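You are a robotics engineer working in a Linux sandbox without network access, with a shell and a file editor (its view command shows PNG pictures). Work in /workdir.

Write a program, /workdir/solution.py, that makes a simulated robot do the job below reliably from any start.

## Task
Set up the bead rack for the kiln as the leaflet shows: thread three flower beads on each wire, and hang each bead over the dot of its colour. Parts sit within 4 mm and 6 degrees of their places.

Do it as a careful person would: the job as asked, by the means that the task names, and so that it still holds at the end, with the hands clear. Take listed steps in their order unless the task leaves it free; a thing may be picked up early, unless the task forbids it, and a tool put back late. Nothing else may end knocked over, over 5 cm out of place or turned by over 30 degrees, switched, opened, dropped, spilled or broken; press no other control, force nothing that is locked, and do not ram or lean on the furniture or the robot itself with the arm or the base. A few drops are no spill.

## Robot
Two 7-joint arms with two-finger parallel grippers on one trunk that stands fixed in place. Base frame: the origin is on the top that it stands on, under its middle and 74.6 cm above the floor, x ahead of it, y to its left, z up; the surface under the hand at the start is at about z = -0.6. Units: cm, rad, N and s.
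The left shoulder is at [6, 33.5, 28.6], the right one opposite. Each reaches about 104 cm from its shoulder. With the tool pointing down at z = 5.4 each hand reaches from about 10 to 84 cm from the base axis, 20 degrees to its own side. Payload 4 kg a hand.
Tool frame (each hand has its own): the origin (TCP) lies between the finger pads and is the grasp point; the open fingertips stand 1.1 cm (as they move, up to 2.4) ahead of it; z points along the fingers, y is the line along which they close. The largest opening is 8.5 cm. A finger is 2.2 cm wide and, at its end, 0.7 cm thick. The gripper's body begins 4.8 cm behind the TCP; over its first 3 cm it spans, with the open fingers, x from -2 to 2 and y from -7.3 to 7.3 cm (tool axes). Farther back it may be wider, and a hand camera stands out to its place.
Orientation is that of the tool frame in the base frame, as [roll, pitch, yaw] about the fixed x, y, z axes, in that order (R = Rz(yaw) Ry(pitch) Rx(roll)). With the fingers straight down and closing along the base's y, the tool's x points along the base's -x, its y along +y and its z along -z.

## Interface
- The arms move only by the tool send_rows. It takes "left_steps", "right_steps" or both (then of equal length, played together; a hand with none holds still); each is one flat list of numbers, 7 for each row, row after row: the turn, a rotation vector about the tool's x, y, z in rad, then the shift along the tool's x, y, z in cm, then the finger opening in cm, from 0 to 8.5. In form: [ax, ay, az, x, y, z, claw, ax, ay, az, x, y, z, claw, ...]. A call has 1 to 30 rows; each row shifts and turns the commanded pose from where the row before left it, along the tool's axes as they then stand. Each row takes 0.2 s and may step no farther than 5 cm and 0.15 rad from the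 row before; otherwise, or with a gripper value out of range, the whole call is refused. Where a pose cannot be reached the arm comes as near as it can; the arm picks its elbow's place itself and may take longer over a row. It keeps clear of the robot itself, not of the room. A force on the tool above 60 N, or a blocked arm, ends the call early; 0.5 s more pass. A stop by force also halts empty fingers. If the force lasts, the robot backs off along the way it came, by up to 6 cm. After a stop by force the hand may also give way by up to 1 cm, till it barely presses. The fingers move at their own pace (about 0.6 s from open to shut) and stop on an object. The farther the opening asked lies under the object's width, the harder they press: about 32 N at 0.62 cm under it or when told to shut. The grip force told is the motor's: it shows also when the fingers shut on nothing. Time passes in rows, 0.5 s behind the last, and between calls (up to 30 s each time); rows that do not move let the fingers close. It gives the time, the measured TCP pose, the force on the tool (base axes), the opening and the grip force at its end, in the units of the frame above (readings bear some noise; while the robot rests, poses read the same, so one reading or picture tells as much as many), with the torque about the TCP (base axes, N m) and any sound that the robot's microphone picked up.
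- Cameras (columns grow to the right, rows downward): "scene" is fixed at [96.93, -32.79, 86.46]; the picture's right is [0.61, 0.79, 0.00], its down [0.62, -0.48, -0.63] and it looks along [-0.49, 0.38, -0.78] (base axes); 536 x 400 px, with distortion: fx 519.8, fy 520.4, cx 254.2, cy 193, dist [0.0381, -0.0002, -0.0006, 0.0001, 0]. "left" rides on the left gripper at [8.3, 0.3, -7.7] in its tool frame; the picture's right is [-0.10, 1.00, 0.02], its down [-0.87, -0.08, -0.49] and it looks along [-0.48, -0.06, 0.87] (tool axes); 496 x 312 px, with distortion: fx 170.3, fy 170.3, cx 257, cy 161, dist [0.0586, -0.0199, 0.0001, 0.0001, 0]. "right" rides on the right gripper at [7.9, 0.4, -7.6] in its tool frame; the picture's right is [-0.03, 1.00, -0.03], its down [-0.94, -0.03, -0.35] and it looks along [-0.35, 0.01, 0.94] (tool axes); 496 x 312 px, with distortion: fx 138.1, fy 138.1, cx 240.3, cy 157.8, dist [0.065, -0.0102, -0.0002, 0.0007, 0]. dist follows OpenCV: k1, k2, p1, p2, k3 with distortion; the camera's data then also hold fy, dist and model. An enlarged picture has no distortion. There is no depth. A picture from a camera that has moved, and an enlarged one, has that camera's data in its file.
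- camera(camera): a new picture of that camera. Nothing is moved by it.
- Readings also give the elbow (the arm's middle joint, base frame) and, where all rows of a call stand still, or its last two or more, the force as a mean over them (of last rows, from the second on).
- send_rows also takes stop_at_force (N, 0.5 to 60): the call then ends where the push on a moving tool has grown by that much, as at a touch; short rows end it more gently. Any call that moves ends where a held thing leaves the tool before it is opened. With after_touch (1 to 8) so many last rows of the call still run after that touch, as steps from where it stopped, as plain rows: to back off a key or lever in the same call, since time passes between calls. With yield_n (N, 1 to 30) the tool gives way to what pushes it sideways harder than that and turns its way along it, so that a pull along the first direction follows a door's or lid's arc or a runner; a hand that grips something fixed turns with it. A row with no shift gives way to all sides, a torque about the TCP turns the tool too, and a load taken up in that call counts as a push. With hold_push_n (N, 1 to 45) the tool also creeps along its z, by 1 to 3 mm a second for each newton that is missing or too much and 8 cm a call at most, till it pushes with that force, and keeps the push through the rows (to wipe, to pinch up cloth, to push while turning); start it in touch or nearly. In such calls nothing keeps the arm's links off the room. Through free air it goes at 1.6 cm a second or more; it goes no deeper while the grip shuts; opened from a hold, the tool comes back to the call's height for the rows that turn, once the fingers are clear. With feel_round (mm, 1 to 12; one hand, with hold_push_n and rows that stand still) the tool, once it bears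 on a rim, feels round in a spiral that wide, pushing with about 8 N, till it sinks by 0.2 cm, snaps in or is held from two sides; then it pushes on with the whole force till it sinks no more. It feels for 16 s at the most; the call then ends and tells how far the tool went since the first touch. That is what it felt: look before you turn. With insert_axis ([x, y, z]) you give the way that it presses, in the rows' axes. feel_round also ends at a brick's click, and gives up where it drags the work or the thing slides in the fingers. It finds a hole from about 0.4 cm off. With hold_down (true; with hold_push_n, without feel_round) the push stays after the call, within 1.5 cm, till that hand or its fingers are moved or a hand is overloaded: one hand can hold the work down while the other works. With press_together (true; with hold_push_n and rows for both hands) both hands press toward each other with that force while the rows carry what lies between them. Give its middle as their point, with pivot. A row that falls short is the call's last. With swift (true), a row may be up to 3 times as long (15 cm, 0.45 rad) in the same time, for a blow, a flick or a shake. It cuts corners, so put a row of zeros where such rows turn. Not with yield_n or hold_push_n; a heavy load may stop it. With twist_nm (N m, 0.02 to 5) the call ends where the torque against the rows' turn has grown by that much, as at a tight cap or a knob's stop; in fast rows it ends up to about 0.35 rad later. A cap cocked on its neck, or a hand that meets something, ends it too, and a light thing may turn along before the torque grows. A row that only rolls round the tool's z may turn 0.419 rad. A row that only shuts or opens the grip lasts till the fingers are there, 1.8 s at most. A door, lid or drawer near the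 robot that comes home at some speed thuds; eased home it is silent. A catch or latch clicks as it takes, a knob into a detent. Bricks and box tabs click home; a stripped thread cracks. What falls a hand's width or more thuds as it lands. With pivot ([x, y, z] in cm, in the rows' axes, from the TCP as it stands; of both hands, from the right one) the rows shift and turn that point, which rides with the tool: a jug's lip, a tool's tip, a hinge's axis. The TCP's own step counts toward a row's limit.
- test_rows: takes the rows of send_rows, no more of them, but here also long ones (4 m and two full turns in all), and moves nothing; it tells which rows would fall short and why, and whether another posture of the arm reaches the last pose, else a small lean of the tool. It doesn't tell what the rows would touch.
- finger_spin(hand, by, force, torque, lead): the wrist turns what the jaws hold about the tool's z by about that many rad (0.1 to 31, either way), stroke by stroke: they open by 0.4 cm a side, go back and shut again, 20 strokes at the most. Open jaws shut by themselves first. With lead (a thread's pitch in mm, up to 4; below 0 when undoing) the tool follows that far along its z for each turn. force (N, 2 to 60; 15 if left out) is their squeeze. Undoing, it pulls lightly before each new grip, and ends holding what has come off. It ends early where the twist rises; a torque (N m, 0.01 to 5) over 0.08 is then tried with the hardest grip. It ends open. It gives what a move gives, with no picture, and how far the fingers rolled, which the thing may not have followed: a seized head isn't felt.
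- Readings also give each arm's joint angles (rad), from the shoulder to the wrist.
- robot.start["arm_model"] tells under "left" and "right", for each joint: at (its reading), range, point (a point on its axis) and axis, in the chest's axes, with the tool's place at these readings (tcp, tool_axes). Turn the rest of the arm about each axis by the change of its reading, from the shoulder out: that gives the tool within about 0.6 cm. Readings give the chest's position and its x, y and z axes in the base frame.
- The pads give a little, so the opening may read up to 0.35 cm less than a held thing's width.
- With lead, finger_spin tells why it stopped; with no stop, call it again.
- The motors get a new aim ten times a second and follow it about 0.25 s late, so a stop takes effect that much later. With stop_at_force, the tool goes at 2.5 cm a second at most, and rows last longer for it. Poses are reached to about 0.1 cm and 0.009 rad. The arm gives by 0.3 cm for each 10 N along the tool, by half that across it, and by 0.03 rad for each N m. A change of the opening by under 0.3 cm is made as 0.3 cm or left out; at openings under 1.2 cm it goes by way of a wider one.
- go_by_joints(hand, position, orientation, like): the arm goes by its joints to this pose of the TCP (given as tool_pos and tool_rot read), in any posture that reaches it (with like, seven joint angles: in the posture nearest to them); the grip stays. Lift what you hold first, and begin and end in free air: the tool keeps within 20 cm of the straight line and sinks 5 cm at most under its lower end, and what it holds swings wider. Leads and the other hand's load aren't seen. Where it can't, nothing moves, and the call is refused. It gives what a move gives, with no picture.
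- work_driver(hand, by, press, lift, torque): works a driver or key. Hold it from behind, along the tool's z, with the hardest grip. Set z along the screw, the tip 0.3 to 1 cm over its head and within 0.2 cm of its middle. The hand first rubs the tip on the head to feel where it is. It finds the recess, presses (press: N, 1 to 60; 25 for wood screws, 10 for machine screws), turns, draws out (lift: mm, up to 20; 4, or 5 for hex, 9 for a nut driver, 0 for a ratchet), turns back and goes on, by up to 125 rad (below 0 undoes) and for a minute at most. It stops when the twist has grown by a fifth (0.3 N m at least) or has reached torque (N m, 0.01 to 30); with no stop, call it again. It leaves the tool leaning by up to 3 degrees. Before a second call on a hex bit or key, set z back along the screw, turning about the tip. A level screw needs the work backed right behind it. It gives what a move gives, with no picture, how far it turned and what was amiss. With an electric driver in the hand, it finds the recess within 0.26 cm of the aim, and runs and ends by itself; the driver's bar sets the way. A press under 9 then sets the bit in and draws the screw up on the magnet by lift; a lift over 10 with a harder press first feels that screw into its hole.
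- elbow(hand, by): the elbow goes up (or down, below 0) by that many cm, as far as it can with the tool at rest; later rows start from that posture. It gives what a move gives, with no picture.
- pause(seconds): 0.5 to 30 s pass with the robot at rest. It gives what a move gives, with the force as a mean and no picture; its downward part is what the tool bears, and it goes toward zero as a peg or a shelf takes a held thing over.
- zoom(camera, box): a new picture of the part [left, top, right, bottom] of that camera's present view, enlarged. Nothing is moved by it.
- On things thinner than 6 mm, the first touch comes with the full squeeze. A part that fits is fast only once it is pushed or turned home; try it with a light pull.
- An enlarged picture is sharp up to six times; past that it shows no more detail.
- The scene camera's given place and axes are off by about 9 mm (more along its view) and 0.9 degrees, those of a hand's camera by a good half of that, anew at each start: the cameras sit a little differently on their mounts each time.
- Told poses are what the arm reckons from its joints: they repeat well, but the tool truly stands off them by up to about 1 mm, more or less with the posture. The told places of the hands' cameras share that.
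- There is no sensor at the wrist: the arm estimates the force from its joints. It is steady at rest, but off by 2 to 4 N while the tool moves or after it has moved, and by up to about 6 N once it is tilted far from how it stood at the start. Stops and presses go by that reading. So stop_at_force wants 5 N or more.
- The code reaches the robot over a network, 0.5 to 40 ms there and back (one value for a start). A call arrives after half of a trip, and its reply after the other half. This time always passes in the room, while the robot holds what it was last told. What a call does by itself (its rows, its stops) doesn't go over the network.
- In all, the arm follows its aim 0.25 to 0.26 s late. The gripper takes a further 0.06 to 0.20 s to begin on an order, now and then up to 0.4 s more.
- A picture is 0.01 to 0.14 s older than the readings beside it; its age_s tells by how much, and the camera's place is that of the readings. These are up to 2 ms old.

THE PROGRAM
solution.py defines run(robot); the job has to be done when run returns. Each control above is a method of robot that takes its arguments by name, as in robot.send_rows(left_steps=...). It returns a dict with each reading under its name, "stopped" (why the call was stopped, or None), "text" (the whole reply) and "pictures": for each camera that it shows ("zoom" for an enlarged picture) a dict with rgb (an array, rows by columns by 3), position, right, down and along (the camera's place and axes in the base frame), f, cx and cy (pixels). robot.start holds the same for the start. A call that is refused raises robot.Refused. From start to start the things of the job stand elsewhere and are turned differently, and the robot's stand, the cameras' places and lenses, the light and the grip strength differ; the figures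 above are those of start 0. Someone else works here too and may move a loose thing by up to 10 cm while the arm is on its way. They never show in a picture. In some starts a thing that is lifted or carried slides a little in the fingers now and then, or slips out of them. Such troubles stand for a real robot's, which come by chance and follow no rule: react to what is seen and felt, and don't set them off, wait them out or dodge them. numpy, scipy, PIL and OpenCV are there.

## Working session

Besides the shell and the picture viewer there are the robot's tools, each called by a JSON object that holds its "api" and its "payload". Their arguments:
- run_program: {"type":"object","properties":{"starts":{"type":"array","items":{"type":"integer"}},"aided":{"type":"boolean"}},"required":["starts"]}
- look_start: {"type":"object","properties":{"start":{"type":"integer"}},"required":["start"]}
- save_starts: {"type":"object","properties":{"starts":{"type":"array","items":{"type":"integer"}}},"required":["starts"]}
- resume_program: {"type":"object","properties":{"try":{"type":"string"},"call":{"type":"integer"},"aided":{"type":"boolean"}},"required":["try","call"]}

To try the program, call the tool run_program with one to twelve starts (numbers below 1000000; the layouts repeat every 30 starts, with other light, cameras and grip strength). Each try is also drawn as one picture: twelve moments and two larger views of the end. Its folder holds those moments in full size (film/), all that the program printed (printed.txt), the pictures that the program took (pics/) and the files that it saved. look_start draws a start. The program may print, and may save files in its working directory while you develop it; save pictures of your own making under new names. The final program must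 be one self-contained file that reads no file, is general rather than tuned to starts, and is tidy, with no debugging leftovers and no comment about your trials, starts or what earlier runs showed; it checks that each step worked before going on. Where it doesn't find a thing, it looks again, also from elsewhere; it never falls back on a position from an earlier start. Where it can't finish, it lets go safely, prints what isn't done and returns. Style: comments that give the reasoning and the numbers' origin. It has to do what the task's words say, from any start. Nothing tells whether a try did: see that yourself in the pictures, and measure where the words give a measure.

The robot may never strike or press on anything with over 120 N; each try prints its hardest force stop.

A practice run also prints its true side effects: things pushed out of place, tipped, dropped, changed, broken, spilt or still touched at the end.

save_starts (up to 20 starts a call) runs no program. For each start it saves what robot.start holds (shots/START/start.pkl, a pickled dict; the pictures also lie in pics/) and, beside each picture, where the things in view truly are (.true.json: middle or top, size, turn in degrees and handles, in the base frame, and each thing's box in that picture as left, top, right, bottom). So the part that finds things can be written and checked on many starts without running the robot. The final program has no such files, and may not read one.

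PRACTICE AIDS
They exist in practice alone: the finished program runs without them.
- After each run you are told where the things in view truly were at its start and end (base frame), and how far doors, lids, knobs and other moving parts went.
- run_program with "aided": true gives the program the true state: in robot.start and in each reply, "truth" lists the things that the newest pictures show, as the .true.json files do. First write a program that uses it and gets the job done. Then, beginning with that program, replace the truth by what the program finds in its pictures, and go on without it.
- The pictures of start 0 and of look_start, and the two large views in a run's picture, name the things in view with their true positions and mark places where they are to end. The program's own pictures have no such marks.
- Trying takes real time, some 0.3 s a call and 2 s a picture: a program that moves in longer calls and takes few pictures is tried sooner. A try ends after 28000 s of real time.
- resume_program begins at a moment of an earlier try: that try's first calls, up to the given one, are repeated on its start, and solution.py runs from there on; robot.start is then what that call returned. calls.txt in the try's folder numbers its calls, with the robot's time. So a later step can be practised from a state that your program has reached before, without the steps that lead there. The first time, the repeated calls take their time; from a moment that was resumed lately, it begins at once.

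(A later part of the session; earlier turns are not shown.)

{"api": "run_program", "payload": {"starts": [105,106,107,108,113,117,92,96], "aided": true}}

```text
start 105: the program ran to its end; ended at 417 s after 400 calls; force stops 0; side effects: br wire2 is still touched; br wire2 was dropped, not set down; picture: runs/024_start105/film.png
truly, at the start (base frame, cm): notched end plate middle [53.7, -21.4, 3.6], turned -37.0 degrees; notched end plate middle [57.6, -29.5, 3.6], turned -51.0 degrees; bead wire middle [24.4, 5.2, 2.2], turned -51.0 degrees; flower bead middle [50.1, 7.0, 1.1], turned 77.0 degrees; flower bead middle [67.8, -33.9, 1.1], turned 46.0 degrees; flower bead middle [28.8, 12.6, 1.1], turned -1.0 degrees; bead wire middle [27.3, 7.5, 2.2], turned -51.0 degrees; flower bead middle [23.4, 0.5, 1.1], turned 36.0 degrees; flower bead middle [77.1, -18.2, 0.0], turned 143.0 degrees; flower bead middle [45.9, 18.6, 0.0], turned -3.0 degrees; bead wire middle [30.2, 9.8, 2.2], turned -51.0 degrees; flower bead middle [82.0, -35.5, 0.0], turned -177.0 degrees; flower bead middle [53.1, 2.8, 1.1], turned -103.0 degrees; flower bead middle [72.3, -23.1, 1.1], turned -151.0 degrees; bead rack leaflet middle [31.2, -31.9, 12.6], turned 134.0 degrees; bead rack foot middle [45.9, -9.7, 1.7], turned 129.0 degrees
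truly, at the end (base frame, cm): notched end plate middle [41.3, -4.0, 5.0], turned -51.0 degrees; notched end plate middle [50.5, -15.6, 5.0], turned -52.0 degrees; bead wire middle [24.4, 5.2, 2.2], turned -51.0 degrees; flower bead middle [50.1, 7.0, 1.1], turned 77.0 degrees; flower bead middle [67.8, -33.9, 1.1], turned 46.0 degrees; flower bead middle [28.8, 12.6, 1.1], turned -1.0 degrees; bead wire middle [29.3, 7.7, 3.1], turned -54.0 degrees; flower bead middle [23.4, 0.5, 1.1], turned 36.0 degrees; flower bead middle [62.9, -16.3, 1.1], turned -113.0 degrees; flower bead middle [45.9, 18.6, 0.0], turned -3.0 degrees; bead wire middle [27.7, 6.9, 2.2], turned -51.0 degrees; flower bead middle [82.0, -35.5, 0.0], turned -177.0 degrees; flower bead middle [61.6, -10.0, 1.1], turned -14.0 degrees; flower bead middle [72.3, -23.1, 1.1], turned -151.0 degrees; bead rack foot middle [45.9, -9.7, 1.7], turned 129.0 degrees; bead rack board middle [47.7, -8.3, 1.1], turned 129.0 degrees
  inject wire 1 8 hang_wire: [223 t=214] Setback: a part slipped out of the left hand.
  inject wire 1 4 offer_wire: [264 t=260] Setback: a part slipped out of the left hand.
[284 t=283] Setback: the fingers met something beside a wire.
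[302 t=305] Setback: the fingers met something beside a wire.
[318 t=324] Setback: the fingers met something beside a wire.
[334 t=343] Setback: the fingers met something beside a wire.
[350 t=361] Setback: the fingers met something beside a wire.
[366 t=379] Setback: the fingers met something beside a wire.
[383 t=399] Setback: the fingers met something beside a wire.
[399 t=417] Setback: the fingers met something beside a wire.
too many setbacks
real 419 s cpu 41 s

start 106: the program ran to its end; ended at 286 s after 287 calls; force stops 0; side effects: br bead13 is still touched; br wire3 is still touched; picture: runs/024_start106/film.png
truly, at the start (base frame, cm): notched end plate middle [53.3, -10.9, 3.4], turned -63.0 degrees; notched end plate middle [57.4, -19.1, 3.4], turned -36.0 degrees; bead wire middle [20.1, 14.8, 1.9], turned -47.0 degrees; flower bead middle [63.1, 3.4, 0.9], turned 23.0 degrees; flower bead middle [67.8, -27.5, 0.9], turned -33.0 degrees; flower bead middle [61.0, -33.6, 0.9], turned 86.0 degrees; bead wire middle [22.9, 17.4, 1.9], turned -47.0 degrees; flower bead middle [27.6, 42.8, 0.4], turned -44.0 degrees; flower bead middle [27.2, 23.4, 0.9], turned 18.0 degrees; flower bead middle [22.9, 6.8, 0.9], turned -57.0 degrees; bead wire middle [25.8, 20.1, 1.9], turned -47.0 degrees; flower bead middle [63.8, -38.6, -0.3], turned -143.0 degrees; flower bead middle [70.9, -22.7, 0.9], turned 63.0 degrees; flower bead middle [58.6, 10.9, 0.4], turned -106.0 degrees; bead rack leaflet middle [25.1, -25.6, 12.3], turned 126.0 degrees; bead rack foot middle [43.6, 1.0, 1.5], turned 133.0 degrees
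truly, at the end (base frame, cm): notched end plate middle [38.4, 6.7, 4.9], turned -47.0 degrees; notched end plate middle [49.0, -4.6, 4.9], turned -47.0 degrees; bead wire middle [20.1, 14.8, 1.9], turned -47.0 degrees; flower bead middle [63.1, 3.4, 0.9], turned 23.0 degrees; flower bead middle [67.8, -27.5, 0.9], turned -33.0 degrees; flower bead middle [61.0, -33.7, 0.9], turned 86.0 degrees; bead wire middle [22.9, 17.4, 1.9], turned -47.0 degrees; flower bead middle [27.6, 42.8, 0.4], turned -44.0 degrees; flower bead middle [27.2, 23.4, 0.9], turned 18.0 degrees; flower bead middle [22.9, 6.8, 0.9], turned -57.0 degrees; bead wire middle [42.2, 17.8, 13.0], turned 99.0 degrees; flower bead middle [63.8, -38.6, -0.3], turned -143.0 degrees; flower bead middle [70.9, -22.7, 0.9], turned 63.0 degrees; flower bead middle [58.6, 10.9, 0.4], turned -106.0 degrees; bead rack board middle [45.3, 2.7, 0.9], turned 133.0 degrees; bead rack foot middle [43.6, 1.1, 1.5], turned 133.0 degrees
  inject wire 1 4 offer_wire: [190 t=182] Setback: a part slipped out of the left hand.
  inject wire 1 9 offer_wire: [214 t=211] Setback: a part slipped out of the left hand.
  inject wire 1 4 offer_wire: [234 t=229] Setback: a part slipped out of the left hand.
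  inject wire 1 5 offer_wire: [255 t=252] Setback: a part slipped out of the left hand.
reached threading
real 328 s cpu 39 s

start 107: the program ran to its end; ended at 278 s after 298 calls; force stops 0; side effects: br wire3 is still touched; br bead31 is still touched; picture: runs/024_start107/film.png
truly, at the start (base frame, cm): notched end plate middle [41.0, -9.3, 4.0], turned -72.0 degrees; notched end plate middle [41.3, -17.8, 4.0], turned -107.0 degrees; bead wire middle [39.5, 32.7, 2.6], turned -91.0 degrees; flower bead middle [53.4, -32.1, 1.5], turned 103.0 degrees; flower bead middle [62.1, -2.4, 1.5], turned 8.0 degrees; flower bead middle [58.9, -27.2, 1.5], turned 35.0 degrees; bead wire middle [43.4, 32.6, 2.6], turned -91.0 degrees; flower bead middle [50.1, 42.7, 1.5], turned -115.0 degrees; flower bead middle [61.0, -21.4, 1.5], turned -113.0 degrees; flower bead middle [60.2, 2.9, 1.5], turned 117.0 degrees; bead wire middle [47.4, 32.5, 2.6], turned -91.0 degrees; flower bead middle [38.9, -22.4, 1.5], turned -155.0 degrees; flower bead middle [56.5, 32.3, 1.5], turned 50.0 degrees; flower bead middle [62.7, 7.2, 1.5], turned 129.0 degrees; bead rack foot middle [46.6, 6.1, 2.1], turned 89.0 degrees; bead rack board middle [49.1, 6.0, 1.5], turned 89.0 degrees
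truly, at the end (base frame, cm): notched end plate middle [46.8, 14.0, 5.6], turned -91.0 degrees; notched end plate middle [46.5, -1.7, 5.6], turned -91.0 degrees; bead wire middle [39.5, 32.7, 2.6], turned -91.0 degrees; flower bead middle [53.4, -32.1, 1.5], turned 103.0 degrees; flower bead middle [62.1, -2.4, 1.5], turned 8.0 degrees; flower bead middle [58.9, -27.2, 1.5], turned 35.0 degrees; bead wire middle [43.4, 32.6, 2.6], turned -91.0 degrees; flower bead middle [50.1, 42.7, 1.5], turned -115.0 degrees; flower bead middle [61.0, -21.4, 1.5], turned -113.0 degrees; flower bead middle [60.2, 2.9, 1.5], turned 117.0 degrees; bead wire middle [57.1, 17.9, 13.7], turned 91.0 degrees; flower bead middle [38.9, -22.3, 1.5], turned -155.0 degrees; flower bead middle [56.5, 32.4, 1.5], turned 50.0 degrees; flower bead middle [62.7, 7.2, 1.5], turned 129.0 degrees; bead rack board middle [49.1, 6.0, 1.5], turned 89.0 degrees; bead rack foot middle [46.6, 6.1, 2.1], turned 89.0 degrees
  inject wire 1 9 offer_wire: [192 t=179] Setback: a part slipped out of the left hand.
  inject wire 1 3 offer_wire: [212 t=197] Setback: a part slipped out of the left hand.
  inject wire 1 9 offer_wire: [232 t=215] Setback: a part slipped out of the left hand.
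  inject wire 1 4 hang_wire: [252 t=233] Setback: a part slipped out of the left hand.
reached threading
real 361 s cpu 37 s

start 108: the program ran to its end; ended at 309 s after 320 calls; force stops 0; side effects: br wire3 is still touched; br bead31 is still touched; picture: runs/024_start108/film.png
truly, at the start (base frame, cm): notched end plate middle [44.7, -13.3, 4.1], turned -98.0 degrees; notched end plate middle [45.5, -18.7, 4.1], turned -97.0 degrees; bead wire middle [44.4, 31.1, 2.6], turned -95.0 degrees; flower bead middle [59.8, -32.5, 1.6], turned -88.0 degrees; flower bead middle [63.3, 21.9, 1.6], turned -48.0 degrees; flower bead middle [41.8, 36.6, 1.6], turned -87.0 degrees; bead wire middle [48.3, 30.8, 2.6], turned -95.0 degrees; flower bead middle [40.3, -33.6, 1.6], turned -10.0 degrees; flower bead middle [67.4, 25.2, 1.6], turned 87.0 degrees; flower bead middle [66.6, -3.5, 1.2], turned 8.0 degrees; bead wire middle [52.1, 30.4, 2.6], turned -95.0 degrees; flower bead middle [36.9, -25.1, 1.6], turned 161.0 degrees; flower bead middle [46.6, -28.7, 1.6], turned -143.0 degrees; flower bead middle [59.2, -10.7, 1.6], turned 115.0 degrees; bead rack foot middle [49.6, 4.4, 2.1], turned 85.0 degrees; bead rack leaflet middle [20.7, 5.4, 13.0], turned 91.0 degrees
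truly, at the end (base frame, cm): notched end plate middle [50.4, 12.1, 5.6], turned -95.0 degrees; notched end plate middle [49.0, -3.2, 5.6], turned -95.0 degrees; bead wire middle [44.4, 31.1, 2.6], turned -95.0 degrees; flower bead middle [59.8, -32.5, 1.6], turned -88.0 degrees; flower bead middle [63.3, 21.9, 1.6], turned -48.0 degrees; flower bead middle [41.8, 36.6, 1.6], turned -87.0 degrees; bead wire middle [48.3, 30.8, 2.6], turned -95.0 degrees; flower bead middle [40.3, -33.6, 1.6], turned -10.0 degrees; flower bead middle [67.4, 25.2, 1.6], turned 87.0 degrees; flower bead middle [66.6, -3.5, 1.2], turned 8.0 degrees; bead wire middle [61.5, 17.7, 13.6], turned 83.0 degrees; flower bead middle [36.8, -25.1, 1.6], turned 161.0 degrees; flower bead middle [46.6, -28.7, 1.6], turned -143.0 degrees; flower bead middle [59.2, -10.7, 1.6], turned 115.0 degrees; bead rack board middle [52.0, 4.2, 1.6], turned 85.0 degrees; bead rack foot middle [49.6, 4.4, 2.1], turned 85.0 degrees
  inject wire 1 9 offer_wire: [198 t=191] Setback: a part slipped out of the left hand.
  inject wire 1 4 offer_wire: [218 t=211] Setback: a part slipped out of the left hand.
  inject wire 1 5 offer_wire: [238 t=230] Setback: a part slipped out of the left hand.
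  inject wire 1 9 offer_wire: [258 t=248] Setback: a part slipped out of the left hand.
reached threading
real 355 s cpu 42 s

start 113: the program ran to its end; ended at 305 s after 331 calls; force stops 0; side effects: br bead13 is still touched; br wire2 is still touched; picture: runs/024_start113/film.png
truly, at the start (base frame, cm): notched end plate middle [48.5, -14.3, 3.8], turned -93.0 degrees; notched end plate middle [48.7, -23.7, 3.8], turned 50.0 degrees; bead wire middle [43.9, 26.6, 2.4], turned -89.0 degrees; flower bead middle [49.2, 38.1, 1.3], turned 135.0 degrees; flower bead middle [54.8, 16.1, 1.3], turned 128.0 degrees; flower bead middle [65.4, -5.9, 1.3], turned -124.0 degrees; bead wire middle [47.7, 26.6, 2.4], turned -89.0 degrees; flower bead middle [48.3, -38.7, 1.3], turned 3.0 degrees; flower bead middle [48.6, 26.6, 1.3], turned 98.0 degrees; flower bead middle [67.5, -34.7, 1.3], turned -63.0 degrees; bead wire middle [51.5, 26.7, 2.4], turned -89.0 degrees; flower bead middle [65.6, -23.5, 1.3], turned -114.0 degrees; flower bead middle [50.7, -41.1, 0.8], turned -6.0 degrees; flower bead middle [39.0, 7.4, 0.9], turned 90.0 degrees; bead rack leaflet middle [23.3, 3.0, 12.8], turned 100.0 degrees; bead rack foot middle [51.8, 0.8, 1.9], turned 91.0 degrees
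truly, at the end (base frame, cm): notched end plate middle [51.8, 8.4, 5.3], turned -89.0 degrees; notched end plate middle [51.9, -6.9, 5.3], turned 91.0 degrees; bead wire middle [43.9, 26.6, 2.4], turned -89.0 degrees; flower bead middle [49.2, 38.1, 1.3], turned 135.0 degrees; flower bead middle [54.8, 16.1, 1.3], turned 128.0 degrees; flower bead middle [64.9, -0.8, 1.3], turned -120.0 degrees; bead wire middle [61.8, 17.3, 13.2], turned -88.0 degrees; flower bead middle [48.3, -38.7, 1.3], turned 3.0 degrees; flower bead middle [48.6, 26.6, 1.3], turned 98.0 degrees; flower bead middle [67.5, -34.7, 1.3], turned -63.0 degrees; bead wire middle [51.5, 26.7, 2.4], turned -89.0 degrees; flower bead middle [65.6, -23.5, 1.3], turned -114.0 degrees; flower bead middle [50.7, -41.1, 0.8], turned -6.0 degrees; flower bead middle [39.0, 7.4, 0.9], turned 90.0 degrees; bead rack board middle [54.2, 0.8, 1.3], turned 91.0 degrees; bead rack foot middle [51.9, 0.8, 1.9], turned 91.0 degrees
  inject wire 1 3 offer_wire: [199 t=189] Setback: a part slipped out of the left hand.
  inject wire 1 4 offer_wire: [219 t=207] Setback: a part slipped out of the left hand.
  inject wire 1 5 offer_wire: [240 t=227] Setback: a part slipped out of the left hand.
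  inject wire 1 5 hang_wire: [261 t=246] Setback: a part slipped out of the left hand.
[301 t=285] Setback: a bead is not where it was.
reached threading
real 375 s cpu 48 s

start 117: the program ran to its end; ended at 346 s after 364 calls; force stops 0; side effects: br bead13 is still touched; br wire3 is still touched; picture: runs/024_start117/film.png
truly, at the start (base frame, cm): notched end plate middle [41.6, -12.3, 3.8], turned -53.0 degrees; notched end plate middle [40.6, -18.6, 3.8], turned 139.0 degrees; bead wire middle [34.3, 28.2, 2.4], turned -85.0 degrees; flower bead middle [64.4, -18.4, 0.2], turned 38.0 degrees; flower bead middle [59.9, -26.8, 1.3], turned -147.0 degrees; flower bead middle [55.6, 2.3, 1.3], turned -42.0 degrees; bead wire middle [38.1, 28.6, 2.4], turned -85.0 degrees; flower bead middle [55.1, 48.0, 0.2], turned 163.0 degrees; flower bead middle [61.9, -33.3, 1.3], turned -48.0 degrees; flower bead middle [56.0, -5.8, 1.3], turned 114.0 degrees; bead wire middle [41.8, 28.9, 2.4], turned -85.0 degrees; flower bead middle [51.1, -38.9, 0.2], turned -88.0 degrees; flower bead middle [38.3, 40.4, 1.3], turned -166.0 degrees; flower bead middle [29.8, 11.1, 0.2], turned 60.0 degrees; bead rack leaflet middle [17.8, -5.2, 12.8], turned 98.0 degrees; bead rack foot middle [44.1, 3.8, 1.9], turned 95.0 degrees
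truly, at the end (base frame, cm): notched end plate middle [43.3, 11.2, 5.3], turned -84.0 degrees; notched end plate middle [44.8, -3.7, 5.3], turned 96.0 degrees; bead wire middle [34.3, 28.2, 2.4], turned -85.0 degrees; flower bead middle [64.4, -18.4, 0.2], turned 38.0 degrees; flower bead middle [59.9, -26.8, 1.3], turned -147.0 degrees; flower bead middle [55.6, 2.3, 1.4], turned -41.0 degrees; bead wire middle [38.1, 28.6, 2.4], turned -85.0 degrees; flower bead middle [55.1, 48.0, 0.2], turned 163.0 degrees; flower bead middle [61.9, -33.3, 1.3], turned -48.0 degrees; flower bead middle [56.0, -5.8, 1.3], turned 114.0 degrees; bead wire middle [52.6, 17.5, 13.1], turned 91.0 degrees; flower bead middle [51.1, -38.9, 0.2], turned -88.0 degrees; flower bead middle [38.4, 40.4, 1.3], turned -166.0 degrees; flower bead middle [29.8, 11.1, 0.2], turned 60.0 degrees; bead rack board middle [46.5, 4.0, 1.3], turned 95.0 degrees; bead rack foot middle [44.1, 3.7, 1.9], turned 96.0 degrees
  inject wire 1 5 offer_wire: [195 t=182] Setback: a part slipped out of the left hand.
[213 t=200] Setback: the fingers did not close on a wire.
[231 t=221] Setback: the fingers did not close on a wire.
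[244 t=233] Setback: the fingers did not close on a wire.
  inject wire 1 7 hang_wire: [261 t=250] Setback: a part slipped out of the left hand.
  inject wire 1 4 hang_wire: [281 t=268] Setback: a part slipped out of the left hand.
  inject wire 1 3 hang_wire: [301 t=285] Setback: a part slipped out of the left hand.
[323 t=309] Setback: a part slipped out of the left hand.
reached threading
real 396 s cpu 43 s

start 92: the program ran to its end; ended at 379 s after 355 calls; force stops 0; side effects: br bead13 is still touched; br wire3 is still touched; picture: runs/024_start92/film.png
truly, at the start (base frame, cm): notched end plate middle [56.9, -18.9, 4.4], turned 117.0 degrees; notched end plate middle [62.3, -27.8, 4.4], turned -31.0 degrees; bead wire middle [19.7, 4.0, 2.9], turned -40.0 degrees; flower bead middle [74.1, -35.8, 1.8], turned -33.0 degrees; flower bead middle [75.4, -23.7, 1.8], turned -129.0 degrees; flower bead middle [56.3, 7.2, 1.4], turned 16.0 degrees; bead wire middle [22.3, 7.0, 2.9], turned -40.0 degrees; flower bead middle [28.7, 26.7, 1.8], turned -123.0 degrees; flower bead middle [80.4, -33.5, 0.6], turned 86.0 degrees; flower bead middle [57.7, 0.1, 1.8], turned 142.0 degrees; bead wire middle [24.8, 10.0, 2.9], turned -40.0 degrees; flower bead middle [33.7, 18.9, 1.8], turned -9.0 degrees; flower bead middle [35.5, 14.8, 1.8], turned -167.0 degrees; flower bead middle [78.0, -14.6, 1.8], turned 5.0 degrees; bead rack foot middle [45.4, -7.5, 2.4], turned 140.0 degrees; bead rack leaflet middle [18.2, -21.7, 13.2], turned 141.0 degrees
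truly, at the end (base frame, cm): notched end plate middle [39.4, -2.2, 6.0], turned 140.0 degrees; notched end plate middle [51.6, -12.6, 6.0], turned -40.0 degrees; bead wire middle [19.7, 4.0, 2.9], turned -40.0 degrees; flower bead middle [74.1, -35.8, 1.8], turned -33.0 degrees; flower bead middle [75.4, -23.7, 1.8], turned -129.0 degrees; flower bead middle [64.8, -10.8, 1.8], turned -127.0 degrees; bead wire middle [22.3, 7.0, 2.9], turned -40.0 degrees; flower bead middle [28.7, 26.7, 1.8], turned -123.0 degrees; flower bead middle [80.4, -33.5, 0.6], turned 86.0 degrees; flower bead middle [57.7, 0.1, 1.8], turned 142.0 degrees; bead wire middle [42.2, 13.1, 14.4], turned -81.0 degrees; flower bead middle [33.7, 18.9, 1.8], turned -9.0 degrees; flower bead middle [35.5, 14.8, 1.8], turned -167.0 degrees; flower bead middle [60.9, -15.4, 1.8], turned 139.0 degrees; bead rack board middle [47.0, -5.6, 1.8], turned 140.0 degrees; bead rack foot middle [45.4, -7.4, 2.4], turned 140.0 degrees
  inject wire 1 6 offer_wire: [238 t=250] Setback: a part slipped out of the left hand.
  inject wire 1 6 offer_wire: [262 t=276] Setback: a part slipped out of the left hand.
  inject wire 1 9 hang_wire: [288 t=309] Setback: a part slipped out of the left hand.
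  inject wire 1 7 offer_wire: [320 t=336] Setback: a part slipped out of the left hand.
reached threading
real 405 s cpu 39 s

start 96: the program ran to its end; ended at 1237 s after 2047 calls; force stops 0; side effects: br wire2 is still touched; br bead22 is still touched; br wire3 was dropped, not set down; picture: runs/024_start96/film.png
truly, at the start (base frame, cm): notched end plate middle [54.2, -15.9, 4.1], turned -46.0 degrees; notched end plate middle [57.6, -18.2, 4.1], turned -52.0 degrees; bead wire middle [19.7, 11.4, 2.7], turned -43.0 degrees; flower bead middle [70.1, -26.8, 1.6], turned -18.0 degrees; flower bead middle [39.1, 29.2, 0.5], turned -150.0 degrees; flower bead middle [57.7, -24.6, 1.6], turned 17.0 degrees; bead wire middle [22.3, 14.3, 2.7], turned 137.0 degrees; flower bead middle [23.7, 14.1, 1.6], turned 154.0 degrees; flower bead middle [64.9, -11.2, 1.6], turned 107.0 degrees; flower bead middle [35.2, -11.4, 0.5], turned -173.0 degrees; bead wire middle [25.0, 17.1, 2.7], turned -43.0 degrees; flower bead middle [76.8, -5.1, 0.5], turned -175.0 degrees; flower bead middle [41.1, 15.7, 1.6], turned -69.0 degrees; flower bead middle [61.9, -31.5, 1.6], turned 163.0 degrees; bead rack foot middle [43.9, -0.9, 2.2], turned 137.0 degrees; bead rack board middle [45.6, 0.9, 1.6], turned 137.0 degrees
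truly, at the end (base frame, cm): notched end plate middle [38.4, 4.4, 5.7], turned -43.0 degrees; notched end plate middle [49.6, -6.2, 5.7], turned -43.0 degrees; bead wire middle [19.7, 11.4, 2.7], turned -43.0 degrees; flower bead middle [70.1, -26.8, 1.6], turned -18.0 degrees; flower bead middle [39.1, 29.2, 0.5], turned -150.0 degrees; flower bead middle [57.7, -24.6, 1.6], turned 17.0 degrees; bead wire middle [41.7, 17.7, 13.7], turned 100.0 degrees; flower bead middle [23.7, 14.1, 1.6], turned 154.0 degrees; flower bead middle [64.9, -11.2, 1.6], turned 107.0 degrees; flower bead middle [35.2, -11.4, 0.5], turned -173.0 degrees; bead wire middle [25.0, 16.9, 2.7], turned -43.0 degrees; flower bead middle [76.8, -5.1, 0.5], turned -175.0 degrees; flower bead middle [41.0, 15.7, 1.6], turned -69.0 degrees; flower bead middle [61.9, -31.5, 1.6], turned 163.0 degrees; bead rack board middle [45.6, 0.9, 1.6], turned 137.0 degrees; bead rack foot middle [43.9, -0.9, 2.2], turned 137.0 degrees
  inject wire 1 6 offer_wire: [190 t=186] Setback: a part slipped out of the left hand.
  inject wire 1 3 offer_wire: [1031 t=632] Setback: a part slipped out of the left hand.
  inject wire 1 7 offer_wire: [1898 t=1068] Setback: a part slipped out of the left hand.
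[1928 t=1099] Setback: the fingers did not close on a wire.
  inject wire 1 4 hang_wire: [1952 t=1127] Setback: a part slipped out of the left hand.
[1973 t=1153] Setback: the fingers did not close on a wire.
[1995 t=1178] Setback: the fingers did not close on a wire.
reached threading
real 1471 s cpu 222 s
```

```bash
cd /workdir && wc src/* && ls dev && ls | head -50
```

```text
   222   1230   9030 src/10_base.py
   233   1386  11641 src/15_hand.py
   155   1114   8329 src/20_foot.py
   416   2560  20241 src/30_things.py
   349   2325  19913 src/40_bench.py
   693   4360  36831 src/50_job.py
  2068  12975 105985 total
all.txt
band.py
base0.py
base1.py
brief.py
bright.py
build.py
cal.py
colfit.py
colfit2.py
colfit3.py
collect.py
data.py
ed.py
exp.py
exp_elbow.py
exp_full.py
fake.py
falsetb.py
final.py
fix.pkl
geo.py
hues.py
inject.py
lay.py
lib.py
lib_old.py
lk.py
m.py
margins.py
meas.py
mont.py
mont0.png
mont1.png
moves.py
opt.py
ortho.py
plaus.py
pv.py
rec.py
refit.py
resume.py
samples.py
scat.py
show.py
spotcheck.py
state.py
t.py
t2.py
t3.py
tb.py
tbfit.py
v.png
v2.png
why.py
wireonly.py
dev
pics
runs
shots
solution.py
src
start0
```

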